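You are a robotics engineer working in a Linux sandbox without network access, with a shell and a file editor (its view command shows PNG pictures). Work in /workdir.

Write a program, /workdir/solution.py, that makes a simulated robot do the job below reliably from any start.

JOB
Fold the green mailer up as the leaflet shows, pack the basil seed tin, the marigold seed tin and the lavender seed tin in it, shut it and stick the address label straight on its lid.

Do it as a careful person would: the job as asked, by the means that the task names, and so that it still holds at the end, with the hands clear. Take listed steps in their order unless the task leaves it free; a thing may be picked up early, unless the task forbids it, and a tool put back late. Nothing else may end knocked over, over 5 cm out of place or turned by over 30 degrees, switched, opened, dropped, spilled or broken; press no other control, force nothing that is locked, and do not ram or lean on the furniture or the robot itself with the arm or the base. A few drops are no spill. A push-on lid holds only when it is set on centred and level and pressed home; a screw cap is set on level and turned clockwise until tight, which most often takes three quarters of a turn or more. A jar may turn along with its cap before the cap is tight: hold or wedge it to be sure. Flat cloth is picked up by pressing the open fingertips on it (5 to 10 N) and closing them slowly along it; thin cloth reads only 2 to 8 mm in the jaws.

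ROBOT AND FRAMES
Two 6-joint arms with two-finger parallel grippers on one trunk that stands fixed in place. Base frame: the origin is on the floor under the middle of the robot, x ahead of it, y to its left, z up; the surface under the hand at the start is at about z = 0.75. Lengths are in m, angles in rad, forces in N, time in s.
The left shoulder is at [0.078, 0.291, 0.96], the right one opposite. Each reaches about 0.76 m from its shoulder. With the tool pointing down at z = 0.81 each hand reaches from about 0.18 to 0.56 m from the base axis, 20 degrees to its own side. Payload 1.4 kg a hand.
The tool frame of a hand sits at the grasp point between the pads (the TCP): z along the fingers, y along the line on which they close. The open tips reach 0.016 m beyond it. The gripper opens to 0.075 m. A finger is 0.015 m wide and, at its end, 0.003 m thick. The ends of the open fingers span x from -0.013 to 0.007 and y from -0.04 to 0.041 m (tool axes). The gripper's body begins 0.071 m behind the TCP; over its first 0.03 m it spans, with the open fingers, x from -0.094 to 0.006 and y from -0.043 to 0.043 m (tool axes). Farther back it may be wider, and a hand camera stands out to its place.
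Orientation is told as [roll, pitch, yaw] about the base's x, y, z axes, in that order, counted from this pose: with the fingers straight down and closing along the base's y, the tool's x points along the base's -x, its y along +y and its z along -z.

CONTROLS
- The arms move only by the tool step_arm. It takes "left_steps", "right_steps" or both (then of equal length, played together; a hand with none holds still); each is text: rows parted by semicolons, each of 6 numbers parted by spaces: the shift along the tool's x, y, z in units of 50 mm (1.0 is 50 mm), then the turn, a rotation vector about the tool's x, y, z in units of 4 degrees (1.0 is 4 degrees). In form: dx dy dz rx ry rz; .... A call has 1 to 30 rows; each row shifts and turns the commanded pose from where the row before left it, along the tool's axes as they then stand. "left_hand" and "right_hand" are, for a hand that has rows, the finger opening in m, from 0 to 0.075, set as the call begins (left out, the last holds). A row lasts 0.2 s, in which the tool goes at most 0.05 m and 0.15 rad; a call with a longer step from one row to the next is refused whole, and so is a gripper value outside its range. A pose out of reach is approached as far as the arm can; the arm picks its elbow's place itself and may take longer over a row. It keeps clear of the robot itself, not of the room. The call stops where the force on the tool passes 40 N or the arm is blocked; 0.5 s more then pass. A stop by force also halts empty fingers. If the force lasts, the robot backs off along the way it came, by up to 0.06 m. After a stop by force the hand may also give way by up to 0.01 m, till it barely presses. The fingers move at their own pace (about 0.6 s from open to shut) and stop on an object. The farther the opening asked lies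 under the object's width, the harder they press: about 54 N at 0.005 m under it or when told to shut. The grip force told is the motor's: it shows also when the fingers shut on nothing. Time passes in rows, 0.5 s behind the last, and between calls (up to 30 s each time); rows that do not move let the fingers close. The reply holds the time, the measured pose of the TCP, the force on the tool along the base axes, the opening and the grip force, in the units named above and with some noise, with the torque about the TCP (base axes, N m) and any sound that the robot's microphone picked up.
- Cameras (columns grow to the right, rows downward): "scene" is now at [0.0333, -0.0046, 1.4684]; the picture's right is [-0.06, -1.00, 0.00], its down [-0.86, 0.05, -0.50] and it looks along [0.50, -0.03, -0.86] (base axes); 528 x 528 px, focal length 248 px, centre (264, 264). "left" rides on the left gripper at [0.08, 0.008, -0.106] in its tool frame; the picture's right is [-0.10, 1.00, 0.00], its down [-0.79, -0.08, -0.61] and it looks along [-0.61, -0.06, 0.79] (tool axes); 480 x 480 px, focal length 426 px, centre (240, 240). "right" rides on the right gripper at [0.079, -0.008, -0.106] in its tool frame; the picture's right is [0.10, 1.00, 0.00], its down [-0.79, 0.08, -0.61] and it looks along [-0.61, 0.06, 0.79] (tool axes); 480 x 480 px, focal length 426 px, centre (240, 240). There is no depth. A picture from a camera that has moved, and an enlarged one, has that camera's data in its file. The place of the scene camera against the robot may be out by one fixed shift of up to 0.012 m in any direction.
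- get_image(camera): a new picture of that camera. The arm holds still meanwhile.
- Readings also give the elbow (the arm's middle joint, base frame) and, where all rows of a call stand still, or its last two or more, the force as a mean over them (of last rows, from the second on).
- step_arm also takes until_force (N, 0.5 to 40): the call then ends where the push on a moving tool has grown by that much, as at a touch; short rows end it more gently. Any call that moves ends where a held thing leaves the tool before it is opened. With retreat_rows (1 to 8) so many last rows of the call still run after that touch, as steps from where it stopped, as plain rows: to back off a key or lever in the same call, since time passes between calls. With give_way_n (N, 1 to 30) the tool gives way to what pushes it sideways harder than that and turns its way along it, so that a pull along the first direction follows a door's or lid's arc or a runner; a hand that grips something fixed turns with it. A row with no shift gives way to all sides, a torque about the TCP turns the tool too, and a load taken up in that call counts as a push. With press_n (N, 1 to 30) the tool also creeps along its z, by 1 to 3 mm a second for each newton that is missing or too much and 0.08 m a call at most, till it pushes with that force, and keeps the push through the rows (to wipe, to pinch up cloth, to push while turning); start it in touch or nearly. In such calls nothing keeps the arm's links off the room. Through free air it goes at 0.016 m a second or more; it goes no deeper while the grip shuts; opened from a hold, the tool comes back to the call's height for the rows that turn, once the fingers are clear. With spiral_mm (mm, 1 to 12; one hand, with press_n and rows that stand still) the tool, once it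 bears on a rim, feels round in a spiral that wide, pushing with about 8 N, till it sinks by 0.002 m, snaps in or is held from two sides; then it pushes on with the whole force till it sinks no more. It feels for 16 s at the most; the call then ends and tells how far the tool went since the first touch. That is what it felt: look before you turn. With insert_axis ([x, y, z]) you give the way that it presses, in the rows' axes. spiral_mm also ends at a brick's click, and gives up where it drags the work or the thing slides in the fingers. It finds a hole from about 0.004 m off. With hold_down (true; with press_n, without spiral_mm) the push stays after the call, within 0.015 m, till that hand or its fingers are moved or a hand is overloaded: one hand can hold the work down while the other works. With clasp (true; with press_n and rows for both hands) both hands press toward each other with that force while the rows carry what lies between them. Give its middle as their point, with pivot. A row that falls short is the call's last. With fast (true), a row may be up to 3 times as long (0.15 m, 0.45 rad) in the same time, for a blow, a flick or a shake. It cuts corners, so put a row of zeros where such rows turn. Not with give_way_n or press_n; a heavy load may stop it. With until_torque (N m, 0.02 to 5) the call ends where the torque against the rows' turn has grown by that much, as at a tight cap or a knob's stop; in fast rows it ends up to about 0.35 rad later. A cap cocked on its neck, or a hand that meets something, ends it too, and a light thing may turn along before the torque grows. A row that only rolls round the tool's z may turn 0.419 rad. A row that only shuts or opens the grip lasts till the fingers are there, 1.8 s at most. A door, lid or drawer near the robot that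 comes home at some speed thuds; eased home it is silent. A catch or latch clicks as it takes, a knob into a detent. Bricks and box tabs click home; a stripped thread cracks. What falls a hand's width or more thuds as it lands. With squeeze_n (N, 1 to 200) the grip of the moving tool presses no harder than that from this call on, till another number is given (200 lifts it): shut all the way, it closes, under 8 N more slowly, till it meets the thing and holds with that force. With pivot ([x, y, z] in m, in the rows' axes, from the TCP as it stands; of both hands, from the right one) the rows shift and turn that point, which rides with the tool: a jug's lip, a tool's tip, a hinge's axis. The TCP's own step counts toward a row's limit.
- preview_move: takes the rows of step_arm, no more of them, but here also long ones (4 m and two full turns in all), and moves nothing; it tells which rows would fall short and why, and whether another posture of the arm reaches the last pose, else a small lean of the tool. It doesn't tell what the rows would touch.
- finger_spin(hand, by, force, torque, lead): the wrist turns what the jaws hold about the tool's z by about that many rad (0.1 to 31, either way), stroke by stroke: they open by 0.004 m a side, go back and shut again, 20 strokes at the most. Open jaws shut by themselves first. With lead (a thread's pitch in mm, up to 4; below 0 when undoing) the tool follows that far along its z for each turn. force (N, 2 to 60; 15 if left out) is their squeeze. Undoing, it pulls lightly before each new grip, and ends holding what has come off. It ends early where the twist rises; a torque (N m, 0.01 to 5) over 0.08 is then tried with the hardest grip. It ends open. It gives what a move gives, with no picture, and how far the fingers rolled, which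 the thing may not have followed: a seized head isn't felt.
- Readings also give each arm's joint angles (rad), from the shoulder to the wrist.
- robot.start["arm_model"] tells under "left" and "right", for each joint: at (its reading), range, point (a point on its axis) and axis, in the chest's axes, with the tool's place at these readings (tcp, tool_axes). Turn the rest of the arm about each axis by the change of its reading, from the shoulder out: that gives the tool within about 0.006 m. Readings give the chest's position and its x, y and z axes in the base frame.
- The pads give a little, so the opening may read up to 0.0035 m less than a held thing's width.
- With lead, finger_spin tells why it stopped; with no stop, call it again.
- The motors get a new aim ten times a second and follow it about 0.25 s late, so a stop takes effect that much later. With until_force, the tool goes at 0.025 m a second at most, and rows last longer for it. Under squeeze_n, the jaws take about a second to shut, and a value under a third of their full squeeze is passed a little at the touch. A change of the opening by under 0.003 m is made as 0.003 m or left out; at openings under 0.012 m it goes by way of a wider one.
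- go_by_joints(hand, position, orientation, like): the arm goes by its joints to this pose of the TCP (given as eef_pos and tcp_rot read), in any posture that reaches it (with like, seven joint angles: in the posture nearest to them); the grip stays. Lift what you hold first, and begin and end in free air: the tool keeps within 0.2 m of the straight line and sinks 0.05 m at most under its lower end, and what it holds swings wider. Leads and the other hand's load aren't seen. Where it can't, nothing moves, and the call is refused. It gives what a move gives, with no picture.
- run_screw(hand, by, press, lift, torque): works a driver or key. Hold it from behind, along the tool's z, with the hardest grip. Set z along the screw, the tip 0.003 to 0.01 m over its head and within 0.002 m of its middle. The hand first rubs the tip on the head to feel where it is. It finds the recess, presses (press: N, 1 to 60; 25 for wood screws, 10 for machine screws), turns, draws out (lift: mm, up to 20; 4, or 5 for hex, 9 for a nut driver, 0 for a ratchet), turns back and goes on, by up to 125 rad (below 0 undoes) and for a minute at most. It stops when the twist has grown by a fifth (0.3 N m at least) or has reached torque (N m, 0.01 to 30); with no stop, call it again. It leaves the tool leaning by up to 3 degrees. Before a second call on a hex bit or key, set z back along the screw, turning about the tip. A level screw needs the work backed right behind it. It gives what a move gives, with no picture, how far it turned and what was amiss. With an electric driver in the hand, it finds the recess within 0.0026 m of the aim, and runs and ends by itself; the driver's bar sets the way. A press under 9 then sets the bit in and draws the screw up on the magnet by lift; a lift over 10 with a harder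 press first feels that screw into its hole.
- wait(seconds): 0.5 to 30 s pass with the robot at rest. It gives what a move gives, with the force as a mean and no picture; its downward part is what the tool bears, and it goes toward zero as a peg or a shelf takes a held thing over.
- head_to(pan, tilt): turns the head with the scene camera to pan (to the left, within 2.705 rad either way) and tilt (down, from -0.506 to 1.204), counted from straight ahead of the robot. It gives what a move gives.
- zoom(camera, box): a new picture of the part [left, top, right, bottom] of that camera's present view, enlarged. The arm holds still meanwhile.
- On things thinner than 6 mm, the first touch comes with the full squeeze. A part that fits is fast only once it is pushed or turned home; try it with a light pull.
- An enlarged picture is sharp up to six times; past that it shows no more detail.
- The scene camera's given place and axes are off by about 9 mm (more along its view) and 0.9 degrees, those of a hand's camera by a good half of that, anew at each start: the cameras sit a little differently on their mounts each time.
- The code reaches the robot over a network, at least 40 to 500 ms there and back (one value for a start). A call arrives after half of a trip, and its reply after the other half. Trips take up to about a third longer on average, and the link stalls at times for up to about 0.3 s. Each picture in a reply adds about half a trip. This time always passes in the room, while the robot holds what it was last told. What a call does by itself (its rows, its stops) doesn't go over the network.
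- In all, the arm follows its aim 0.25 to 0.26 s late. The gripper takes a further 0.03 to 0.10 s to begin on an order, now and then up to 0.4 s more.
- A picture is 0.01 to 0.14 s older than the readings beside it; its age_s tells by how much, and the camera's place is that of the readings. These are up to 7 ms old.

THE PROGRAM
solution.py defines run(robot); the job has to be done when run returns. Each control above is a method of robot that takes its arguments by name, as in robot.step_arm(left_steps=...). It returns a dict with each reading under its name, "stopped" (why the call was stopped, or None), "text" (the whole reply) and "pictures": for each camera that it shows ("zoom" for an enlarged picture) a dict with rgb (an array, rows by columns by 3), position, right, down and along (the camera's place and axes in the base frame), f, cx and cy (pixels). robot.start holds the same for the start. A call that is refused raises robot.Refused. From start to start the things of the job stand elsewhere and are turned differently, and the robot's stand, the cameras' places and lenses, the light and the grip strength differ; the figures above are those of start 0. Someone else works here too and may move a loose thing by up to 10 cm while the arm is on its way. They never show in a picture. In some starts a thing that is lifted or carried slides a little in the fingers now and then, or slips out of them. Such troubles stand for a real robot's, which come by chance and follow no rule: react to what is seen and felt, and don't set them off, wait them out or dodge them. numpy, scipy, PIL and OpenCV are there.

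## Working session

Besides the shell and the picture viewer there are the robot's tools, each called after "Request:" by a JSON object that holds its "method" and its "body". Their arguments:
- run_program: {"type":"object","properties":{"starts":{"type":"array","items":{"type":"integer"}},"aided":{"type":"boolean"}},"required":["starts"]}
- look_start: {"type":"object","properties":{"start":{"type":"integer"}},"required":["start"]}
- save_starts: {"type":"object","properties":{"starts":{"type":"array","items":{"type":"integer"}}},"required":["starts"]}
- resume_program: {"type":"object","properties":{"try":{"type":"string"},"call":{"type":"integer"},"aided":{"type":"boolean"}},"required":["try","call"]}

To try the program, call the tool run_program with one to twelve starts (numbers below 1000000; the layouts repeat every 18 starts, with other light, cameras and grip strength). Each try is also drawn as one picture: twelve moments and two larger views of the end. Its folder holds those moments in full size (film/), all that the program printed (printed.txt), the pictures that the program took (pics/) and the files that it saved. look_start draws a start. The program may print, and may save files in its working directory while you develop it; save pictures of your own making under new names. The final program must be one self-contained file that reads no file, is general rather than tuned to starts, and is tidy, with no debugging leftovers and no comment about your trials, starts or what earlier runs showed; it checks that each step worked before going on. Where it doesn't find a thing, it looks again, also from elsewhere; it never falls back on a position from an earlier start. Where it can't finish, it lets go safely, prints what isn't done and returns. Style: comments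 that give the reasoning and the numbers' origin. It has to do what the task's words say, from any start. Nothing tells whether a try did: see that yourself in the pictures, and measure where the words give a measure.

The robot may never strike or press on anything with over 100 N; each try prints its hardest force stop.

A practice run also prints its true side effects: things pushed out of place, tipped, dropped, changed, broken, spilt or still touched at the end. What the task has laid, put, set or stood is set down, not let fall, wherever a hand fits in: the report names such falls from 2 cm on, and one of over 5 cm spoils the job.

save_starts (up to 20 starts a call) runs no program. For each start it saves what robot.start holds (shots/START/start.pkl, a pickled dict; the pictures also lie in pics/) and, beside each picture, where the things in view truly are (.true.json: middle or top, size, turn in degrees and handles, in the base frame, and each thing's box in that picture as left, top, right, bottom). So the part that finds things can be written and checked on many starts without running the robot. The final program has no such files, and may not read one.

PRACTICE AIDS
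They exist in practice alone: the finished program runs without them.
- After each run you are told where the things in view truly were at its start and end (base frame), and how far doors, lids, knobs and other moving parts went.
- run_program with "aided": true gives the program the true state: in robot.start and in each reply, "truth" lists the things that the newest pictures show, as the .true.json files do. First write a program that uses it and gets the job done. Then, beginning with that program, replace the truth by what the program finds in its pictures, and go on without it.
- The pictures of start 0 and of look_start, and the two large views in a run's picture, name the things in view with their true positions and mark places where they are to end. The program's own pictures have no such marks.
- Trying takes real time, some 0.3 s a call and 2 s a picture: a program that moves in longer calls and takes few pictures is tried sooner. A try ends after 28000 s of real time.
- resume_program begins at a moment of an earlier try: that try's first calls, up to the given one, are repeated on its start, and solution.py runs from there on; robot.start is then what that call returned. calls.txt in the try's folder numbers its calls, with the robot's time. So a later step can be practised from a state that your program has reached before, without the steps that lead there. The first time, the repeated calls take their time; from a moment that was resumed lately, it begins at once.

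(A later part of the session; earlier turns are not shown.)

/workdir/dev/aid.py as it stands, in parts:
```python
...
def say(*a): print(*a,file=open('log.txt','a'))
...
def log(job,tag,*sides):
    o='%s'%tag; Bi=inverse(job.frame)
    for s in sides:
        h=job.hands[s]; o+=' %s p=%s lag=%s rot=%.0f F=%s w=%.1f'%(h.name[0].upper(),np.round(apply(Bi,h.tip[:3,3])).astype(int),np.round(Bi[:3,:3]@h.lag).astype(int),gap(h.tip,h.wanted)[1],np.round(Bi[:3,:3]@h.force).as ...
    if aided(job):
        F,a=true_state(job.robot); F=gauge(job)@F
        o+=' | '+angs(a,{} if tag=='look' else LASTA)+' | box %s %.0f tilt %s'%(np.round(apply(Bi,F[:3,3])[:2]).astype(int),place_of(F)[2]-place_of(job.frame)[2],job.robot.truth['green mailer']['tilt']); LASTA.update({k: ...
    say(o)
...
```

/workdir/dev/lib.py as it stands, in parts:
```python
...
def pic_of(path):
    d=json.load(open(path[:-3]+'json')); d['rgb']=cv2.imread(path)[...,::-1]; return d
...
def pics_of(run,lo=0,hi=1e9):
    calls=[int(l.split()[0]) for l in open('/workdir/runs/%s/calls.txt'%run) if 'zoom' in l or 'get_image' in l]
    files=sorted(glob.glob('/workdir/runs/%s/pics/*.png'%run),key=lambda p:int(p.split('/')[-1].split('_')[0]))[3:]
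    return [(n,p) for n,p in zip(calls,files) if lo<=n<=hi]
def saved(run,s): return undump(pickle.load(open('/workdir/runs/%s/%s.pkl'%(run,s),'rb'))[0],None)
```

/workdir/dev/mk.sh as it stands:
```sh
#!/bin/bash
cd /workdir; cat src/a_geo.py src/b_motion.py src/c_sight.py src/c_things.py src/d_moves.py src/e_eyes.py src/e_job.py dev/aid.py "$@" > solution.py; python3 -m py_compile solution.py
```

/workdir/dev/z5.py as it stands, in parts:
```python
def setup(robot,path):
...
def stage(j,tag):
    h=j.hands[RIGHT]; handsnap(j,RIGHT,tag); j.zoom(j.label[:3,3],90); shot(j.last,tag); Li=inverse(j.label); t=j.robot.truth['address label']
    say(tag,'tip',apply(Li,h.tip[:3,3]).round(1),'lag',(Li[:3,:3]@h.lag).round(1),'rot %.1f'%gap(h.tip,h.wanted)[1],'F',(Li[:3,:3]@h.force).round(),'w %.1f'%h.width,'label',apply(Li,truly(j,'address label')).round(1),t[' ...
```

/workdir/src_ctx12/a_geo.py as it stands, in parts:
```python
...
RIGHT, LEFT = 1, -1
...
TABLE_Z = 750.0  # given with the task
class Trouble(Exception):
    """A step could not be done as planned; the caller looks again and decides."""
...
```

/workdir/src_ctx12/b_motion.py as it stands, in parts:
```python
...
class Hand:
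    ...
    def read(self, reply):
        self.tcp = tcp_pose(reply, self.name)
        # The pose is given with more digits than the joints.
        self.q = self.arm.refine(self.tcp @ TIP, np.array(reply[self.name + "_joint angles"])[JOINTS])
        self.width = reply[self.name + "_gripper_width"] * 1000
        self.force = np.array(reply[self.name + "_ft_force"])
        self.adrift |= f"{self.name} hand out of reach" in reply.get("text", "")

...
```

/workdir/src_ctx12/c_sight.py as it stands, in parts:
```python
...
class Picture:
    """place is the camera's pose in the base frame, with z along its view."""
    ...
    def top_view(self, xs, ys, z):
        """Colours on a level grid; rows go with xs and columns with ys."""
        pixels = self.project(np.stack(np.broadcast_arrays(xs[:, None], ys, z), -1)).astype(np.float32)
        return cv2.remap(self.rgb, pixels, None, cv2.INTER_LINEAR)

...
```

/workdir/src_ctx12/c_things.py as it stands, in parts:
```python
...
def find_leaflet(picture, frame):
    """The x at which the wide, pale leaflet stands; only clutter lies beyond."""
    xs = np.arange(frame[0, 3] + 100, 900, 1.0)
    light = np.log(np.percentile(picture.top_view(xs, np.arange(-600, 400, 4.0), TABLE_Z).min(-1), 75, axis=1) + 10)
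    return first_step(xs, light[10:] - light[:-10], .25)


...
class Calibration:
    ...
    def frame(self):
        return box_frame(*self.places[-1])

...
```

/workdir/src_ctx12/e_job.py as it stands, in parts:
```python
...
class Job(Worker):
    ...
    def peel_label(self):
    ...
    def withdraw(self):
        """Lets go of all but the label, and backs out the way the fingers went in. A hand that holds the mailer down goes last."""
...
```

Request:
{"method": "run_program", "body": {"starts": [2012,1001,1002,1003,1005,1006,1007,1008], "aided": true}}

```text
start 2012: the program ran to its end; ended at 29 s after 26 calls; force stops 0; side effects: sp label is still touched; picture: runs/107_start2012/film.png
truly, at the start (base frame, m): green mailer middle [0.353, -0.132, 0.751], turned -80.0 degrees; basil seed tin middle [0.35, 0.236, 0.782], turned -88.0 degrees; green mailer inside top [0.357, -0.131, 0.752], turned -80.0 degrees; marigold seed tin middle [0.352, 0.16, 0.782], turned -88.0 degrees; lavender seed tin middle [0.425, 0.238, 0.782], turned -88.0 degrees; address label middle [0.424, -0.47, 0.825], turned -90.0 degrees; green mailer front wall middle [0.276, -0.146, 0.751], turned to 0.0 degrees (shut 90.0, open 0.0); green mailer left front ear middle [0.258, -0.041, 0.751], turned to -0.0 degrees (shut 90.0, open 0.0); green mailer right front ear middle [0.296, -0.251, 0.751], turned to -0.0 degrees (shut 90.0, open 0.0); green mailer left outer wall middle [0.333, -0.023, 0.751], turned to -0.0 degrees (shut 90.0, open 0.0); green mailer right outer wall middle [0.373, -0.241, 0.751], turned to -0.0 degrees (shut 90.0, open 0.0); green mailer back wall middle [0.43, -0.118, 0.751], turned to -0.0 degrees (shut 90.0, open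 0.0); green mailer left wall top middle [0.328, 0.004, 0.751], turned to 0.0 degrees (shut 90.0, open 0.0); green mailer right wall top middle [0.378, -0.268, 0.751], turned to 0.0 degrees (shut 90.0, open 0.0); green mailer left back ear middle [0.409, -0.013, 0.751], turned to 0.0 degrees (shut 90.0, open 0.0); green mailer right back ear middle [0.448, -0.223, 0.751], turned to 0.0 degrees (shut 90.0, open 0.0)
truly, at the end (base frame, m): green mailer middle [0.353, -0.132, 0.751], turned -80.0 degrees; basil seed tin middle [0.35, 0.236, 0.782], turned -88.0 degrees; green mailer inside top [0.357, -0.131, 0.752], turned -80.0 degrees; marigold seed tin middle [0.352, 0.16, 0.782], turned -88.0 degrees; lavender seed tin middle [0.425, 0.238, 0.782], turned -88.0 degrees; address label middle [0.379, -0.467, 0.912], turned -90.0 degrees; label feeder middle [0.46, -0.47, 0.787], turned -90.0 degrees; green mailer right inner wall middle [0.383, -0.294, 0.751], turned to 0.0 degrees (shut 90.0, open 0.0); green mailer right wall top middle [0.378, -0.268, 0.751], turned to 0.0 degrees (shut 90.0, open 0.0); green mailer right front ear middle [0.296, -0.251, 0.751], turned to -0.0 degrees (shut 90.0, open 0.0); green mailer right outer wall middle [0.373, -0.241, 0.751], turned to -0.0 degrees (shut 90.0, open 0.0); green mailer right back ear middle [0.448, -0.223, 0.751], turned to 0.0 degrees (shut 90.0, open 0.0); calculator zero key middle [0.516, -0.694, 0.766], slid to -0.0 (shut 0.0, open 0.002); calculator one key middle [0.537, -0.694, 0.766], slid to -0.0 (shut 0.0, open 0.002); calculator point key middle [0.516, -0.718, 0.766], slid to -0.0 (shut 0.0, open 0.002); calculator four key middle [0.558, -0.694, 0.766], slid to -0.0 (shut 0.0, open 0.002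)
truly, parts that move: green mailer front wall turns from 90 (shut) to 0 (open) degrees: 0 at the start, 0 to 0 on the way, 0 at the end; green mailer left front ear turns from 90 (shut) to 0 (open) degrees: -0 at the start, -0 to -0 on the way, -0 at the end; green mailer right front ear turns from 90 (shut) to 0 (open) degrees: -0 at the start, -0 to -0 on the way, -0 at the end; green mailer left outer wall turns from 90 (shut) to 0 (open) degrees: -0 at the start, -0 to -0 on the way, -0 at the end; green mailer right outer wall turns from 90 (shut) to 0 (open) degrees: -0 at the start, -0 to -0 on the way, -0 at the end; green mailer back wall turns from 90 (shut) to 0 (open) degrees: -0 at the start, -0 to -0 on the way, -0 at the end; green mailer left wall top turns from 90 (shut) to 0 (open) degrees: 0 at the start, 0 to 0 on the way, 0 at the end; green mailer right wall top turns from 90 (shut) to 0 (open) degrees: 0 at the start, 0 to 0 on the way, 0 at the end
8355.128942251205 35.43596148490906

start 1001: the program ran to its end; ended at 11 s after 1 calls; force stops 0; side effects: none; picture: runs/107_start1001/film.png
truly, at the start (base frame, m): green mailer middle [0.358, 0.045, 0.751], turned -72.0 degrees; basil seed tin middle [0.364, 0.418, 0.782], turned -90.0 degrees; green mailer inside top [0.362, 0.046, 0.752], turned -72.0 degrees; marigold seed tin middle [0.364, 0.342, 0.782], turned -90.0 degrees; lavender seed tin middle [0.44, 0.418, 0.782], turned -90.0 degrees; address label middle [0.424, -0.32, 0.825], turned -90.0 degrees; green mailer front wall middle [0.284, 0.02, 0.751], turned to 0.0 degrees (shut 90.0, open 0.0); green mailer right front ear middle [0.319, -0.08, 0.751], turned to -0.0 degrees (shut 90.0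, open 0.0); green mailer left front ear middle [0.252, 0.122, 0.751], turned to -0.0 degrees (shut 90.0, open 0.0); green mailer right outer wall middle [0.393, -0.06, 0.751], turned to -0.0 degrees (shut 90.0, open 0.0); green mailer right wall top middle [0.402, -0.086, 0.751], turned to 0.0 degrees (shut 90.0, open 0.0); green mailer left outer wall middle [0.323, 0.15, 0.751], turned to -0.0 degrees (shut 90.0, open 0.0); green mailer back wall middle [0.433, 0.07, 0.751], turned to -0.0 degrees (shut 90.0, open 0.0); green mailer right inner wall middle [0.41, -0.112, 0.751], turned to 0.0 degrees (shut 90.0, open 0.0); green mailer left wall top middle [0.315, 0.176, 0.751], turned to 0.0 degrees (shut 90.0, open 0.0); green mailer right back ear middle [0.465, -0.032, 0.751], turned to 0.0 degrees (shut 90.0, open 0.0)
truly, at the end (base frame, m): green mailer middle [0.358, 0.045, 0.751], turned -72.0 degrees; basil seed tin middle [0.364, 0.418, 0.782], turned -90.0 degrees; green mailer inside top [0.362, 0.046, 0.752], turned -72.0 degrees; marigold seed tin middle [0.364, 0.342, 0.782], turned -90.0 degrees; lavender seed tin middle [0.44, 0.418, 0.782], turned -90.0 degrees; address label middle [0.424, -0.32, 0.825], turned -90.0 degrees; green mailer front wall middle [0.284, 0.02, 0.751], turned to 0.0 degrees (shut 90.0, open 0.0); green mailer right front ear middle [0.319, -0.08, 0.751], turned to -0.0 degrees (shut 90.0, open 0.0); green mailer left front ear middle [0.252, 0.122, 0.751], turned to -0.0 degrees (shut 90.0, open 0.0); green mailer right outer wall middle [0.393, -0.06, 0.751], turned to -0.0 degrees (shut 90.0, open 0.0); green mailer right wall top middle [0.402, -0.086, 0.751], turned to 0.0 degrees (shut 90.0, open 0.0); green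 mailer left outer wall middle [0.323, 0.15, 0.751], turned to -0.0 degrees (shut 90.0, open 0.0); green mailer back wall middle [0.433, 0.07, 0.751], turned to -0.0 degrees (shut 90.0, open 0.0); green mailer right inner wall middle [0.41, -0.112, 0.751], turned to 0.0 degrees (shut 90.0, open 0.0); green mailer left wall top middle [0.315, 0.176, 0.751], turned to 0.0 degrees (shut 90.0, open 0.0); green mailer right back ear middle [0.465, -0.032, 0.751], turned to 0.0 degrees (shut 90.0, open 0.0)
truly, parts that move: green mailer front wall turns from 90 (shut) to 0 (open) degrees: 0 at the start, 0 to 0 on the way, 0 at the end; green mailer right front ear turns from 90 (shut) to 0 (open) degrees: -0 at the start, -0 to -0 on the way, -0 at the end; green mailer left front ear turns from 90 (shut) to 0 (open) degrees: -0 at the start, -0 to -0 on the way, -0 at the end; green mailer right outer wall turns from 90 (shut) to 0 (open) degrees: -0 at the start, -0 to -0 on the way, -0 at the end; green mailer right wall top turns from 90 (shut) to 0 (open) degrees: 0 at the start, 0 to 0 on the way, 0 at the end; green mailer left outer wall turns from 90 (shut) to 0 (open) degrees: -0 at the start, -0 to -0 on the way, -0 at the end; green mailer back wall turns from 90 (shut) to 0 (open) degrees: -0 at the start, -0 to -0 on the way, -0 at the end; green mailer right inner wall turns from 90 (shut) to 0 (open) degrees: 0 at the start, 0 to 0 on the way, 0 at the end
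8332.925203084946 8.029999494552612

start 1002: the program ran to its end; ended at 11 s after 1 calls; force stops 0; side effects: none; picture: runs/107_start1002/film.png
truly, at the start (base frame, m): green mailer middle [0.434, -0.145, 0.751], turned -120.0 degrees; basil seed tin middle [0.475, 0.274, 0.782], turned -94.0 degrees; green mailer inside top [0.438, -0.147, 0.752], turned -120.0 degrees; marigold seed tin middle [0.47, 0.199, 0.782], turned -94.0 degrees; lavender seed tin middle [0.551, 0.27, 0.782], turned -94.0 degrees; address label middle [0.524, -0.47, 0.825], turned -90.0 degrees; green mailer right front ear middle [0.315, -0.199, 0.751], turned to -0.0 degrees (shut 90.0, open 0.0); green mailer front wall middle [0.366, -0.106, 0.751], turned to 0.0 degrees (shut 90.0, open 0.0); green mailer right outer wall middle [0.379, -0.241, 0.751], turned to -0.0 degrees (shut 90.0, open 0.0); green mailer right wall top middle [0.366, -0.265, 0.751], turned to 0.0 degrees (shut 90.0, open 0.0); green mailer right inner wall middle [0.353, -0.288, 0.751], turned to 0.0 degrees (shut 90.0, open 0.0); green mailer left front ear middle [0.42, -0.014, 0.751], turned to -0.0 degrees (shut 90.0, open 0.0); green mailer right back ear middle [0.448, -0.275, 0.751], turned to 0.0 degrees (shut 90.0, open 0.0); green mailer back wall middle [0.503, -0.184, 0.751], turned to -0.0 degrees (shut 90.0, open 0.0); green mailer left outer wall middle [0.489, -0.048, 0.751], turned to -0.0 degrees (shut 90.0, open 0.0); green mailer left wall top middle [0.503, -0.024, 0.751], turned to 0.0 degrees (shut 90.0, open 0.0)
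truly, at the end (base frame, m): green mailer middle [0.434, -0.145, 0.751], turned -120.0 degrees; basil seed tin middle [0.475, 0.274, 0.782], turned -94.0 degrees; green mailer inside top [0.438, -0.147, 0.752], turned -120.0 degrees; marigold seed tin middle [0.47, 0.199, 0.782], turned -94.0 degrees; lavender seed tin middle [0.551, 0.27, 0.782], turned -94.0 degrees; address label middle [0.524, -0.47, 0.825], turned -90.0 degrees; green mailer right front ear middle [0.315, -0.199, 0.751], turned to -0.0 degrees (shut 90.0, open 0.0); green mailer front wall middle [0.366, -0.106, 0.751], turned to 0.0 degrees (shut 90.0, open 0.0); green mailer right outer wall middle [0.379, -0.241, 0.751], turned to -0.0 degrees (shut 90.0, open 0.0); green mailer right wall top middle [0.366, -0.265, 0.751], turned to 0.0 degrees (shut 90.0, open 0.0); green mailer right inner wall middle [0.353, -0.288, 0.751], turned to 0.0 degrees (shut 90.0, open 0.0); green mailer left front ear middle [0.42, -0.014, 0.751], turned to -0.0 degrees (shut 90.0, open 0.0); green mailer right back ear middle [0.448, -0.275, 0.751], turned to 0.0 degrees (shut 90.0, open 0.0); green mailer back wall middle [0.503, -0.184, 0.751], turned to -0.0 degrees (shut 90.0, open 0.0); green mailer left outer wall middle [0.489, -0.048, 0.751], turned to -0.0 degrees (shut 90.0, open 0.0); green mailer left wall top middle [0.503, -0.024, 0.751], turned to 0.0 degrees (shut 90.0, open 0.0)
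truly, parts that move: green mailer right front ear turns from 90 (shut) to 0 (open) degrees: -0 at the start, -0 to -0 on the way, -0 at the end; green mailer front wall turns from 90 (shut) to 0 (open) degrees: 0 at the start, 0 to 0 on the way, 0 at the end; green mailer right outer wall turns from 90 (shut) to 0 (open) degrees: -0 at the start, -0 to -0 on the way, -0 at the end; green mailer right wall top turns from 90 (shut) to 0 (open) degrees: 0 at the start, 0 to 0 on the way, 0 at the end; green mailer right inner wall turns from 90 (shut) to 0 (open) degrees: 0 at the start, 0 to 0 on the way, 0 at the end; green mailer left front ear turns from 90 (shut) to 0 (open) degrees: -0 at the start, -0 to -0 on the way, -0 at the end; green mailer right back ear turns from 90 (shut) to 0 (open) degrees: 0 at the start, 0 to 0 on the way, 0 at the end; green mailer back wall turns from 90 (shut) to 0 (open) degrees: -0 at the start, -0 to -0 on the way, -0 at the end
8353.408354759216 8.087040901184082

start 1003: the program ran to its end; ended at 11 s after 1 calls; force stops 0; side effects: none; picture: runs/107_start1003/film.png
truly, at the start (base frame, m): green mailer middle [0.365, -0.153, 0.751], turned -118.0 degrees; basil seed tin middle [0.359, 0.197, 0.782], turned -91.0 degrees; green mailer inside top [0.369, -0.155, 0.752], turned -118.0 degrees; marigold seed tin middle [0.359, 0.121, 0.782], turned -91.0 degrees; lavender seed tin middle [0.435, 0.196, 0.782], turned -91.0 degrees; address label middle [0.424, -0.52, 0.825], turned -90.0 degrees; green mailer left front ear middle [0.348, -0.023, 0.751], turned to -0.0 degrees (shut 90.0, open 0.0); tomato seed tin middle [0.435, 0.12, 0.782], turned -91.0 degrees; seed tin tray middle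 [0.397, 0.158, 0.765], turned -91.0 degrees; green mailer right outer wall middle [0.313, -0.251, 0.751], turned to -0.0 degrees (shut 90.0, open 0.0); green mailer front wall middle [0.297, -0.116, 0.751], turned to 0.0 degrees (shut 90.0, open 0.0); green mailer right wall top middle [0.3, -0.275, 0.751], turned to 0.0 degrees (shut 90.0, open 0.0); green mailer right inner wall middle [0.287, -0.298, 0.751], turned to 0.0 degrees (shut 90.0, open 0.0); green mailer right front ear middle [0.247, -0.21, 0.751], turned to -0.0 degrees (shut 90.0, open 0.0); green mailer left wall top middle [0.431, -0.031, 0.751], turned to 0.0 degrees (shut 90.0, open 0.0); green mailer left outer wall middle [0.418, -0.055, 0.751], turned to -0.0 degrees (shut 90.0, open 0.0)
truly, at the end (base frame, m): green mailer middle [0.365, -0.153, 0.751], turned -118.0 degrees; basil seed tin middle [0.359, 0.197, 0.782], turned -91.0 degrees; green mailer inside top [0.369, -0.155, 0.752], turned -118.0 degrees; marigold seed tin middle [0.359, 0.121, 0.782], turned -91.0 degrees; lavender seed tin middle [0.435, 0.196, 0.782], turned -91.0 degrees; address label middle [0.424, -0.52, 0.825], turned -90.0 degrees; green mailer left front ear middle [0.348, -0.023, 0.751], turned to -0.0 degrees (shut 90.0, open 0.0); tomato seed tin middle [0.435, 0.12, 0.782], turned -91.0 degrees; seed tin tray middle [0.397, 0.158, 0.765], turned -91.0 degrees; green mailer right outer wall middle [0.313, -0.251, 0.751], turned to -0.0 degrees (shut 90.0, open 0.0); green mailer front wall middle [0.297, -0.116, 0.751], turned to 0.0 degrees (shut 90.0, open 0.0); green mailer right wall top middle [0.3, -0.275, 0.751], turned to 0.0 degrees (shut 90.0, open 0.0); green mailer right inner wall middle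 [0.287, -0.298, 0.751], turned to 0.0 degrees (shut 90.0, open 0.0); green mailer right front ear middle [0.247, -0.21, 0.751], turned to -0.0 degrees (shut 90.0, open 0.0); green mailer left wall top middle [0.431, -0.031, 0.751], turned to 0.0 degrees (shut 90.0, open 0.0); green mailer left outer wall middle [0.418, -0.055, 0.751], turned to -0.0 degrees (shut 90.0, open 0.0)
truly, parts that move: green mailer left front ear turns from 90 (shut) to 0 (open) degrees: -0 at the start, -0 to -0 on the way, -0 at the end; green mailer right outer wall turns from 90 (shut) to 0 (open) degrees: -0 at the start, -0 to -0 on the way, -0 at the end; green mailer front wall turns from 90 (shut) to 0 (open) degrees: 0 at the start, 0 to 0 on the way, 0 at the end; green mailer right wall top turns from 90 (shut) to 0 (open) degrees: 0 at the start, 0 to 0 on the way, 0 at the end; green mailer right inner wall turns from 90 (shut) to 0 (open) degrees: 0 at the start, 0 to 0 on the way, 0 at the end; green mailer right front ear turns from 90 (shut) to 0 (open) degrees: -0 at the start, -0 to -0 on the way, -0 at the end; green mailer left wall top turns from 90 (shut) to 0 (open) degrees: 0 at the start, 0 to 0 on the way, 0 at the end; green mailer left outer wall turns from 90 (shut) to 0 (open) degrees: -0 at the start, -0 to -0 on the way, -0 at the end
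8354.247349500656 7.313747406005859

start 1005: the program ran to its end; ended at 16 s after 10 calls; force stops 0; side effects: none; picture: runs/107_start1005/film.png
truly, at the start (base frame, m): green mailer middle [0.328, -0.122, 0.751], turned -95.0 degrees; basil seed tin middle [0.363, 0.227, 0.782], turned -88.0 degrees; green mailer inside top [0.332, -0.123, 0.752], turned -95.0 degrees; marigold seed tin middle [0.365, 0.151, 0.782], turned -88.0 degrees; lavender seed tin middle [0.439, 0.23, 0.782], turned -88.0 degrees; address label middle [0.424, -0.47, 0.825], turned -90.0 degrees; green mailer right outer wall middle [0.319, -0.233, 0.751], turned to -0.0 degrees (shut 90.0, open 0.0); green mailer right back ear middle [0.396, -0.235, 0.751], turned to 0.0 degrees (shut 90.0, open 0.0); green mailer right wall top middle [0.317, -0.26, 0.751], turned to 0.0 degrees (shut 90.0, open 0.0); green mailer back wall middle [0.406, -0.129, 0.751], turned to -0.0 degrees (shut 90.0, open 0.0); green mailer right inner wall middle [0.314, -0.287, 0.751], turned to 0.0 degrees (shut 90.0, open 0.0); green mailer right front ear middle [0.243, -0.222, 0.751], turned to -0.0 degrees (shut 90.0, open 0.0); green mailer front wall middle [0.25, -0.116, 0.751], turned to 0.0 degrees (shut 90.0, open 0.0); green mailer right lid wing middle [0.478, -0.231, 0.751], turned to 0.0 degrees (shut 90.0, open 0.0); green mailer lid middle [0.483, -0.135, 0.751], turned to -0.0 degrees (shut 90.0, open 0.0); green mailer left outer wall middle [0.337, -0.012, 0.751], turned to -0.0 degrees (shut 90.0, open 0.0)
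truly, at the end (base frame, m): green mailer middle [0.328, -0.122, 0.751], turned -95.0 degrees; basil seed tin middle [0.363, 0.227, 0.782], turned -88.0 degrees; green mailer inside top [0.332, -0.123, 0.752], turned -95.0 degrees; marigold seed tin middle [0.365, 0.151, 0.782], turned -88.0 degrees; lavender seed tin middle [0.439, 0.23, 0.782], turned -88.0 degrees; address label middle [0.424, -0.47, 0.825], turned -90.0 degrees; label feeder middle [0.46, -0.47, 0.787], turned -90.0 degrees; green mailer right inner wall middle [0.314, -0.287, 0.751], turned to 0.0 degrees (shut 90.0, open 0.0); green mailer right wall top middle [0.317, -0.26, 0.751], turned to 0.0 degrees (shut 90.0, open 0.0); green mailer right outer wall middle [0.319, -0.233, 0.751], turned to -0.0 degrees (shut 90.0, open 0.0); green mailer right back ear middle [0.396, -0.235, 0.751], turned to 0.0 degrees (shut 90.0, open 0.0); green mailer right front ear middle [0.243, -0.222, 0.751], turned to -0.0 degrees (shut 90.0, open 0.0); green mailer right lid wing middle [0.478, -0.231, 0.751], turned to 0.0 degrees (shut 90.0, open 0.0); calculator zero key middle [0.516, -0.694, 0.766], slid to -0.0 (shut 0.0, open 0.002); calculator one key middle [0.537, -0.694, 0.766], slid to -0.0 (shut 0.0, open 0.002); calculator point key middle [0.516, -0.718, 0.766], slid to -0.0 (shut 0.0, open 0.002)
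truly, parts that move: green mailer right outer wall turns from 90 (shut) to 0 (open) degrees: -0 at the start, -0 to -0 on the way, -0 at the end; green mailer right back ear turns from 90 (shut) to 0 (open) degrees: 0 at the start, 0 to 0 on the way, 0 at the end; green mailer right wall top turns from 90 (shut) to 0 (open) degrees: 0 at the start, 0 to 0 on the way, 0 at the end; green mailer back wall turns from 90 (shut) to 0 (open) degrees: -0 at the start, -0 to -0 on the way, -0 at the end; green mailer right inner wall turns from 90 (shut) to 0 (open) degrees: 0 at the start, 0 to 0 on the way, 0 at the end; green mailer right front ear turns from 90 (shut) to 0 (open) degrees: -0 at the start, -0 to -0 on the way, -0 at the end; green mailer front wall turns from 90 (shut) to 0 (open) degrees: 0 at the start, 0 to 0 on the way, 0 at the end; green mailer right lid wing turns from 90 (shut) to 0 (open) degrees: 0 at the start, 0 to 0 on the way, 0 at the end
8333.390347719193 15.143301248550415

start 1006: the program ran to its end; ended at 11 s after 1 calls; force stops 0; side effects: none; picture: runs/107_start1006/film.png
truly, at the start (base frame, m): green mailer middle [0.442, -0.103, 0.751], turned -85.0 degrees; basil seed tin middle [0.479, 0.248, 0.782], turned -92.0 degrees; green mailer inside top [0.446, -0.103, 0.752], turned -85.0 degrees; marigold seed tin middle [0.476, 0.172, 0.782], turned -92.0 degrees; lavender seed tin middle [0.555, 0.245, 0.782], turned -92.0 degrees; address label middle [0.513, -0.475, 0.825], turned -90.0 degrees; green mailer front wall middle [0.364, -0.109, 0.751], turned to 0.0 degrees (shut 90.0, open 0.0); green mailer right front ear middle [0.374, -0.215, 0.751], turned to -0.0 degrees (shut 90.0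, open 0.0); green mailer left front ear middle [0.357, -0.003, 0.751], turned to -0.0 degrees (shut 90.0, open 0.0); green mailer right outer wall middle [0.451, -0.213, 0.751], turned to -0.0 degrees (shut 90.0, open 0.0); green mailer right wall top middle [0.453, -0.241, 0.751], turned to 0.0 degrees (shut 90.0, open 0.0); green mailer right inner wall middle [0.455, -0.267, 0.751], turned to 0.0 degrees (shut 90.0, open 0.0); green mailer left outer wall middle [0.433, 0.008, 0.751], turned to -0.0 degrees (shut 90.0, open 0.0); green mailer left wall top middle [0.431, 0.035, 0.751], turned to 0.0 degrees (shut 90.0, open 0.0); green mailer back wall middle [0.52, -0.097, 0.751], turned to -0.0 degrees (shut 90.0, open 0.0); green mailer right back ear middle [0.527, -0.203, 0.751], turned to 0.0 degrees (shut 90.0, open 0.0)
truly, at the end (base frame, m): green mailer middle [0.442, -0.103, 0.751], turned -85.0 degrees; basil seed tin middle [0.479, 0.248, 0.782], turned -92.0 degrees; green mailer inside top [0.446, -0.103, 0.752], turned -85.0 degrees; marigold seed tin middle [0.476, 0.172, 0.782], turned -92.0 degrees; lavender seed tin middle [0.555, 0.245, 0.782], turned -92.0 degrees; address label middle [0.513, -0.475, 0.825], turned -90.0 degrees; green mailer front wall middle [0.364, -0.109, 0.751], turned to 0.0 degrees (shut 90.0, open 0.0); green mailer right front ear middle [0.374, -0.215, 0.751], turned to -0.0 degrees (shut 90.0, open 0.0); green mailer left front ear middle [0.357, -0.003, 0.751], turned to -0.0 degrees (shut 90.0, open 0.0); green mailer right outer wall middle [0.451, -0.213, 0.751], turned to -0.0 degrees (shut 90.0, open 0.0); green mailer right wall top middle [0.453, -0.241, 0.751], turned to 0.0 degrees (shut 90.0, open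 0.0); green mailer right inner wall middle [0.455, -0.267, 0.751], turned to 0.0 degrees (shut 90.0, open 0.0); green mailer left outer wall middle [0.433, 0.008, 0.751], turned to -0.0 degrees (shut 90.0, open 0.0); green mailer left wall top middle [0.431, 0.035, 0.751], turned to 0.0 degrees (shut 90.0, open 0.0); green mailer back wall middle [0.52, -0.097, 0.751], turned to -0.0 degrees (shut 90.0, open 0.0); green mailer right back ear middle [0.527, -0.203, 0.751], turned to 0.0 degrees (shut 90.0, open 0.0)
truly, parts that move: green mailer front wall turns from 90 (shut) to 0 (open) degrees: 0 at the start, 0 to 0 on the way, 0 at the end; green mailer right front ear turns from 90 (shut) to 0 (open) degrees: -0 at the start, -0 to -0 on the way, -0 at the end; green mailer left front ear turns from 90 (shut) to 0 (open) degrees: -0 at the start, -0 to -0 on the way, -0 at the end; green mailer right outer wall turns from 90 (shut) to 0 (open) degrees: -0 at the start, -0 to -0 on the way, -0 at the end; green mailer right wall top turns from 90 (shut) to 0 (open) degrees: 0 at the start, 0 to 0 on the way, 0 at the end; green mailer right inner wall turns from 90 (shut) to 0 (open) degrees: 0 at the start, 0 to 0 on the way, 0 at the end; green mailer left outer wall turns from 90 (shut) to 0 (open) degrees: -0 at the start, -0 to -0 on the way, -0 at the end; green mailer left wall top turns from 90 (shut) to 0 (open) degrees: 0 at the start, 0 to 0 on the way, 0 at the end
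8333.945092916489 8.2090003490448

start 1007: the program ran to its end; ended at 11 s after 1 calls; force stops 0; side effects: none; picture: runs/107_start1007/film.png
truly, at the start (base frame, m): green mailer middle [0.482, -0.14, 0.751], turned -115.0 degrees; basil seed tin middle [0.507, 0.204, 0.782], turned -86.0 degrees; green mailer inside top [0.486, -0.142, 0.752], turned -115.0 degrees; marigold seed tin middle [0.512, 0.128, 0.782], turned -86.0 degrees; lavender seed tin middle [0.583, 0.21, 0.782], turned -86.0 degrees; address label middle [0.574, -0.47, 0.825], turned -90.0 degrees; green mailer right front ear middle [0.367, -0.204, 0.751], turned to -0.0 degrees (shut 90.0, open 0.0); green mailer front wall middle [0.412, -0.107, 0.751], turned to 0.0 degrees (shut 90.0, open 0.0); green mailer right outer wall middle [0.435, -0.241, 0.751], turned to -0.0 degrees (shut 90.0, open 0.0); green mailer right wall top middle [0.423, -0.265, 0.751], turned to 0.0 degrees (shut 90.0, open 0.0); green mailer right inner wall middle [0.412, -0.29, 0.751], turned to 0.0 degrees (shut 90.0, open 0.0); green mailer left front ear middle [0.459, -0.011, 0.751], turned to -0.0 degrees (shut 90.0, open 0.0); green mailer right back ear middle [0.506, -0.27, 0.751], turned to 0.0 degrees (shut 90.0, open 0.0); green mailer back wall middle [0.553, -0.174, 0.751], turned to -0.0 degrees (shut 90.0, open 0.0); green mailer left outer wall middle [0.53, -0.04, 0.751], turned to -0.0 degrees (shut 90.0, open 0.0); green mailer left wall top middle [0.542, -0.015, 0.751], turned to 0.0 degrees (shut 90.0, open 0.0)
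truly, at the end (base frame, m): green mailer middle [0.482, -0.14, 0.751], turned -115.0 degrees; basil seed tin middle [0.507, 0.204, 0.782], turned -86.0 degrees; green mailer inside top [0.486, -0.142, 0.752], turned -115.0 degrees; marigold seed tin middle [0.512, 0.128, 0.782], turned -86.0 degrees; lavender seed tin middle [0.583, 0.21, 0.782], turned -86.0 degrees; address label middle [0.574, -0.47, 0.825], turned -90.0 degrees; green mailer right front ear middle [0.367, -0.204, 0.751], turned to -0.0 degrees (shut 90.0, open 0.0); green mailer front wall middle [0.412, -0.107, 0.751], turned to 0.0 degrees (shut 90.0, open 0.0); green mailer right outer wall middle [0.435, -0.241, 0.751], turned to -0.0 degrees (shut 90.0, open 0.0); green mailer right wall top middle [0.423, -0.265, 0.751], turned to 0.0 degrees (shut 90.0, open 0.0); green mailer right inner wall middle [0.412, -0.29, 0.751], turned to 0.0 degrees (shut 90.0, open 0.0); green mailer left front ear middle [0.459, -0.011, 0.751], turned to -0.0 degrees (shut 90.0, open 0.0); green mailer right back ear middle [0.506, -0.27, 0.751], turned to 0.0 degrees (shut 90.0, open 0.0); green mailer back wall middle [0.553, -0.174, 0.751], turned to -0.0 degrees (shut 90.0, open 0.0); green mailer left outer wall middle [0.53, -0.04, 0.751], turned to -0.0 degrees (shut 90.0, open 0.0); green mailer left wall top middle [0.542, -0.015, 0.751], turned to 0.0 degrees (shut 90.0, open 0.0)
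truly, parts that move: green mailer right front ear turns from 90 (shut) to 0 (open) degrees: -0 at the start, -0 to -0 on the way, -0 at the end; green mailer front wall turns from 90 (shut) to 0 (open) degrees: 0 at the start, 0 to 0 on the way, 0 at the end; green mailer right outer wall turns from 90 (shut) to 0 (open) degrees: -0 at the start, -0 to -0 on the way, -0 at the end; green mailer right wall top turns from 90 (shut) to 0 (open) degrees: 0 at the start, 0 to 0 on the way, 0 at the end; green mailer right inner wall turns from 90 (shut) to 0 (open) degrees: 0 at the start, 0 to 0 on the way, 0 at the end; green mailer left front ear turns from 90 (shut) to 0 (open) degrees: -0 at the start, -0 to -0 on the way, -0 at the end; green mailer right back ear turns from 90 (shut) to 0 (open) degrees: 0 at the start, 0 to 0 on the way, 0 at the end; green mailer back wall turns from 90 (shut) to 0 (open) degrees: -0 at the start, -0 to -0 on the way, -0 at the end
8333.794788837433 8.395980834960938

start 1008: the program ran to its end; ended at 11 s after 1 calls; force stops 0; side effects: none; picture: runs/107_start1008/film.png
truly, at the start (base frame, m): green mailer middle [0.395, -0.069, 0.751], turned -108.0 degrees; basil seed tin middle [0.405, 0.325, 0.782], turned -89.0 degrees; green mailer inside top [0.399, -0.07, 0.752], turned -108.0 degrees; marigold seed tin middle [0.407, 0.249, 0.782], turned -89.0 degrees; lavender seed tin middle [0.481, 0.327, 0.782], turned -89.0 degrees; address label middle [0.474, -0.37, 0.825], turned -90.0 degrees; label feeder middle [0.51, -0.37, 0.787], turned -90.0 degrees; green mailer right inner wall middle [0.344, -0.226, 0.751], turned to 0.0 degrees (shut 90.0, open 0.0); green mailer right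 wall top middle [0.352, -0.2, 0.751], turned to 0.0 degrees (shut 90.0, open 0.0); seed tin tray middle [0.444, 0.288, 0.765], turned -89.0 degrees; green mailer right outer wall middle [0.361, -0.174, 0.751], turned to -0.0 degrees (shut 90.0, open 0.0); green mailer right back ear middle [0.435, -0.194, 0.751], turned to 0.0 degrees (shut 90.0, open 0.0); green mailer right front ear middle [0.289, -0.146, 0.751], turned to -0.0 degrees (shut 90.0, open 0.0); tomato seed tin middle [0.483, 0.251, 0.782], turned -89.0 degrees; green mailer right lid wing middle [0.515, -0.209, 0.751], turned to 0.0 degrees (shut 90.0, open 0.0); calculator four key middle [0.608, -0.594, 0.766], slid to -0.0 (shut 0.0, open 0.002)
truly, at the end (base frame, m): green mailer middle [0.395, -0.069, 0.751], turned -108.0 degrees; basil seed tin middle [0.405, 0.325, 0.782], turned -89.0 degrees; green mailer inside top [0.399, -0.07, 0.752], turned -108.0 degrees; marigold seed tin middle [0.407, 0.249, 0.782], turned -89.0 degrees; lavender seed tin middle [0.481, 0.327, 0.782], turned -89.0 degrees; address label middle [0.474, -0.37, 0.825], turned -90.0 degrees; label feeder middle [0.51, -0.37, 0.787], turned -90.0 degrees; green mailer right inner wall middle [0.344, -0.226, 0.751], turned to 0.0 degrees (shut 90.0, open 0.0); green mailer right wall top middle [0.352, -0.2, 0.751], turned to 0.0 degrees (shut 90.0, open 0.0); seed tin tray middle [0.444, 0.288, 0.765], turned -89.0 degrees; green mailer right outer wall middle [0.361, -0.174, 0.751], turned to -0.0 degrees (shut 90.0, open 0.0); green mailer right back ear middle [0.435, -0.194, 0.751], turned to 0.0 degrees (shut 90.0, open 0.0); green mailer right front ear middle [0.289, -0.146, 0.751], turned to -0.0 degrees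 (shut 90.0, open 0.0); tomato seed tin middle [0.483, 0.251, 0.782], turned -89.0 degrees; green mailer right lid wing middle [0.515, -0.209, 0.751], turned to 0.0 degrees (shut 90.0, open 0.0); calculator four key middle [0.608, -0.594, 0.766], slid to -0.0 (shut 0.0, open 0.002)
truly, parts that move: green mailer right inner wall turns from 90 (shut) to 0 (open) degrees: 0 at the start, 0 to 0 on the way, 0 at the end; green mailer right wall top turns from 90 (shut) to 0 (open) degrees: 0 at the start, 0 to 0 on the way, 0 at the end; green mailer right outer wall turns from 90 (shut) to 0 (open) degrees: -0 at the start, -0 to -0 on the way, -0 at the end; green mailer right back ear turns from 90 (shut) to 0 (open) degrees: 0 at the start, 0 to 0 on the way, 0 at the end; green mailer right front ear turns from 90 (shut) to 0 (open) degrees: -0 at the start, -0 to -0 on the way, -0 at the end; green mailer right lid wing turns from 90 (shut) to 0 (open) degrees: 0 at the start, 0 to 0 on the way, 0 at the end; calculator four key slides from 0 (shut) to 2 (open) mm: -0 at the start, -0 to -0 on the way, -0 at the end
8354.320206165314 7.505719900131226
```

```bash
cd /workdir; cat runs/106_start2012/log.txt; cat runs/106_start2012/forces.txt | cut -c1-120
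```

```text
cat: runs/106_start2012/log.txt: No such file or directory
cat: runs/106_start2012/forces.txt: No such file or directory
```

View /workdir/runs/106_start2012/m0.jpg

```text
The path /workdir/runs/106_start2012/m0.jpg does not exist. Please provide a valid path.
```

```bash
cd /workdir && grep -v '^   \[m' runs/107_start2012/log.txt | tail -n 12; cut -c1-120 runs/107_start2012/forces.txt; cat runs/107_start2012/calls.txt | tr '\n' ';'
```

```text
gauge [[ 1.    -0.014  0.    -1.387]
 [ 0.014  1.     0.    -2.51 ]
 [ 0.     0.     1.     0.   ]
 [ 0.     0.     0.     1.   ]] [445.06 -12.93  25.52] front=89 back=90 lid=90 tuck=90 Rfe=90 Rbe=90 Ro=90 Rt=90 Ri=90 Rw=90 Lfe=90 Lbe=90 Lo=90 Lt=90 Li=90 Lw=90
way 1.00 (40, 1, 0)
confirm label [array([ 0., -1.,  0.])]
label in tip [-31.7  -0.5  -5.1] lag [0.6 0.6 0. ] rot 0.3 F [ 0. -0. -1.] w 48.0 label [ 0.5 -0.2  0. ] 0 free 80.1
label raised tip [-28.2   0.2  10.4] lag [ 3.1 -0.2  1.5] rot 0.9 F [-2. -0. -0.] w 24.1 label [ 1.5 -0.2  5. ] 0 free 77.7
label pinched tip [-27.5   0.4  12.3] lag [ 2.5 -0.3 -0.4] rot 0.6 F [-1.  0. -0.] w 0.3 label [ 5.5 -0.1 11. ] 3 free 80.5
ok tip [-66.9   1.  110.2] lag [-0.2 -0.9  1.8] rot 0.1 F [ 1.  0. -1.] w 0.3 label [-44.6   2.2  87. ] 47 free 79.7
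1 step r L [275 445 961] F[0 0 0] w75 R [ 216 -464  987] F[0 0 0] w75 
2 go_b  L [275 445 961] F[0 0 0] w75 R [ 217 -464  987] F[-1  1  0] w75 
3 step l L [223 467 990] F[0 1 1] w75 R [ 217 -464  987] F[-1  1  0] w75 
4 go_b  L [223 467 989] F[1 0 1] w75 R [ 217 -464  988] F[0 0 0] w75 
6 step r L [223 467 989] F[1 1 1] w75 R [ 336 -430 1008] F[-2  0  0] w75 
8 step r L [223 467 989] F[1 1 0] w75 R [ 222 -467  990] F[0 0 1] w75 
9 step r L [223 467 989] F[1 1 0] w75 R [ 328 -478  875] F[1 0 0] w48 
11 step r L [223 467 989] F[1 1 0] w75 R [ 379 -478  834] F[-1  0  1] w48 
12 step r L [223 467 989] F[0 0 0] w75 R [ 380 -480  835] F[-1  1  0] w48 
13 step r L [223 467 989] F[1 0 0] w75 R [ 380 -478  835] F[-1  0 -1] w48 
14 step r L [223 467 989] F[0 0 0] w75 R [ 380 -480  836] F[0 0 0] w48 
17 step r L [223 467 989] F[0 0 0] w75 R [ 380 -480  836] F[ 1  0 -1] w24 
18 step r L [223 467 989] F[0 1 0] w75 R [ 383 -479  852] F[-2  0  0] w24 
21 step r L [223 467 989] F[1 1 1] w75 R [ 384 -478  853] F[0 0 0] w0 
24 step r L [223 467 989] F[0 0 1] w75 R [ 345 -477  952] F[ 0  0 -1] w0 
1 2.6 s step_arm;2 3.4 s go_by_joints;3 5.5 s step_arm;4 6.3 s go_by_joints;5 6.3 s zoom;6 8.2 s step_arm;7 8.3 s get_image;8 10.1 s step_arm;9 13.7 s step_arm;10 13.7 s get_image;11 16.4 s step_arm;12 17.4 s step_arm;13 18.4 s step_arm;14 19.3 s step_arm;15 19.4 s get_image;16 19.5 s zoom;17 21.1 s step_arm;18 22.9 s step_arm;19 22.9 s get_image;20 23.0 s zoom;21 24.4 s step_arm;22 24.5 s get_image;23 24.6 s zoom;24 28.4 s step_arm;25 28.5 s get_image;26 28.6 s zoom;
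```

View /workdir/runs/107_start2012/m0.jpg

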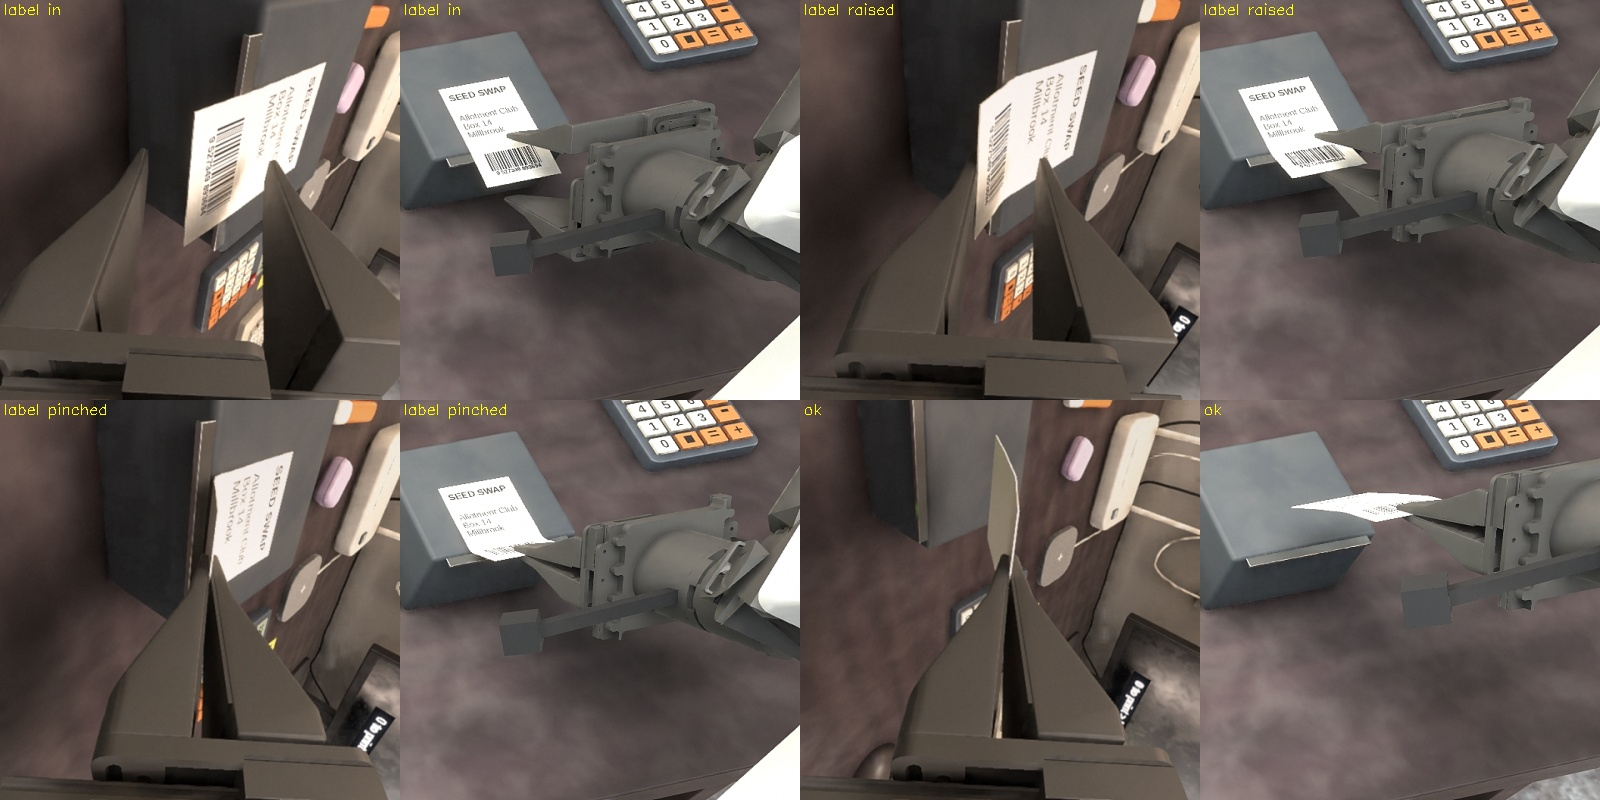

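```bash
cd /workdir && cat > dev/z8.py <<'E'
def run(robot):
    global log,lablog
    j=setup(robot,'re_105_start2012/cal'); lablog=lambda *a:None
    def feel():
        W=[j.hands[RIGHT].width]
        raise Trouble('forced %s'%W)
    j.feel_label=feel
    for k in range(2):
        try: j.peel_label()
        except Trouble as t: say('TROUBLE',t); j.withdraw(); stage(j,'after')
        if j.robot.truth['address label']['centre'][2]>.85: break
E
dev/mk.sh dev/z5.py dev/z8.py
cat > /tmp/p.py <<'E'
exec(open('/workdir/dev/lib.py').read())
j=saved('re_105_start2001','cal'); ims=[]
Z_=[p for n,p in pics_of('105_start2001',0,130) if 'zoom' in p]
for p in Z_[-3:-2]:
    P=Picture(pic_of(p),j.calibration.scene); xs=np.arange(j.frame[0,3]+100,900,1.0)
    V=P.top_view(xs,np.arange(-600,400,4.0),TABLE_Z); light=np.log(np.percentile(V.min(-1),75,axis=1)+10)
    print(p,find_leaflet(P,j.frame)); print([(int(x),round(float(l),2)) for x,l in zip(xs[::8],light[::8])])
    cv2.imwrite('/workdir/view/b.png',np.uint8(P.top_view(np.arange(900,300,-1.),np.arange(600,-600,-1.),TABLE_Z))[...,::-1])
E
python3 /tmp/p.py; for d in runs/08[5-9]_* runs/090_*; do grep -A30 "label pinched" $d/log.txt 2>/dev/null | grep -o "^[a-z ]* R p=.* w=[0-9.]*" | sed 's/ R p=.*w=/=/' | tr '\n' ' '; echo; done | grep .; cat runs/08[5-9]_*/log.txt runs/090_*/log.txt | grep -o "w=0\.[0-9]" | sort | uniq -c
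```

```text
/workdir/runs/105_start2001/pics/146_zoom.png 569.5696653037821
[(559, 4.66), (567, 4.76), (575, 4.92), (583, 4.99), (591, 4.95), (599, 4.88), (607, 4.71), (615, 4.68), (623, 4.78), (631, 4.86), (639, 4.81), (647, 4.82), (655, 4.82), (663, 4.82), (671, 4.81), (679, 4.79), (687, 4.78), (695, 4.76), (703, 4.74), (711, 4.72), (719, 4.71), (727, 4.71), (735, 4.94), (743, 5.03), (751, 5.1), (759, 5.13), (767, 5.17), (775, 5.18), (783, 5.2), (791, 5.16), (799, 5.13), (807, 5.12), (815, 5.11), (823, 5.02), (831, 5.04), (839, 5.09), (847, 5.13), (855, 5.13), (863, 5.14), (871, 5.27), (879, 5.27), (887, 5.28), (895, 5.28)]
label pinched=0.2 above=0.2 close=0.2 laid=0.2 drawn=14.2 
label pinched=0.3 above=0.3 close=0.3 laid=0.3 drawn=14.4 
label pinched=0.3 above=0.3 close=0.3 laid=0.3 drawn=14.3 
label pinched=0.2 above=0.2 close=0.2 laid=0.2 drawn=14.3 
label pinched=0.3 above=0.3 close=0.3 laid=0.3 drawn=14.3 
label pinched=0.3 above=0.3 close=0.3 laid=0.3 drawn=14.3 
label pinched=0.3 above=0.3 close=0.3 laid=0.3 drawn=14.3 
label pinched=0.3 above=0.3 close=0.3 laid=0.3 drawn=14.3 
label pinched=0.2 above=0.2 close=0.2 laid=0.2 drawn=14.2 
label pinched=0.3 above=0.3 close=0.3 laid=0.3 drawn=14.3 
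label pinched=0.2 above=0.2 close=0.2 laid=0.2 drawn=14.2 
label pinched=0.3 above=0.3 close=0.3 laid=0.3 drawn=14.1 
label pinched=0.3 above=0.3 close=0.3 laid=0.3 drawn=14.3 
label pinched=0.2 above=0.2 close=0.2 laid=0.2 drawn=14.3 
    967 w=0.0
     20 w=0.2
     42 w=0.3
      1 w=0.4
      1 w=0.6
      7 w=0.9
```

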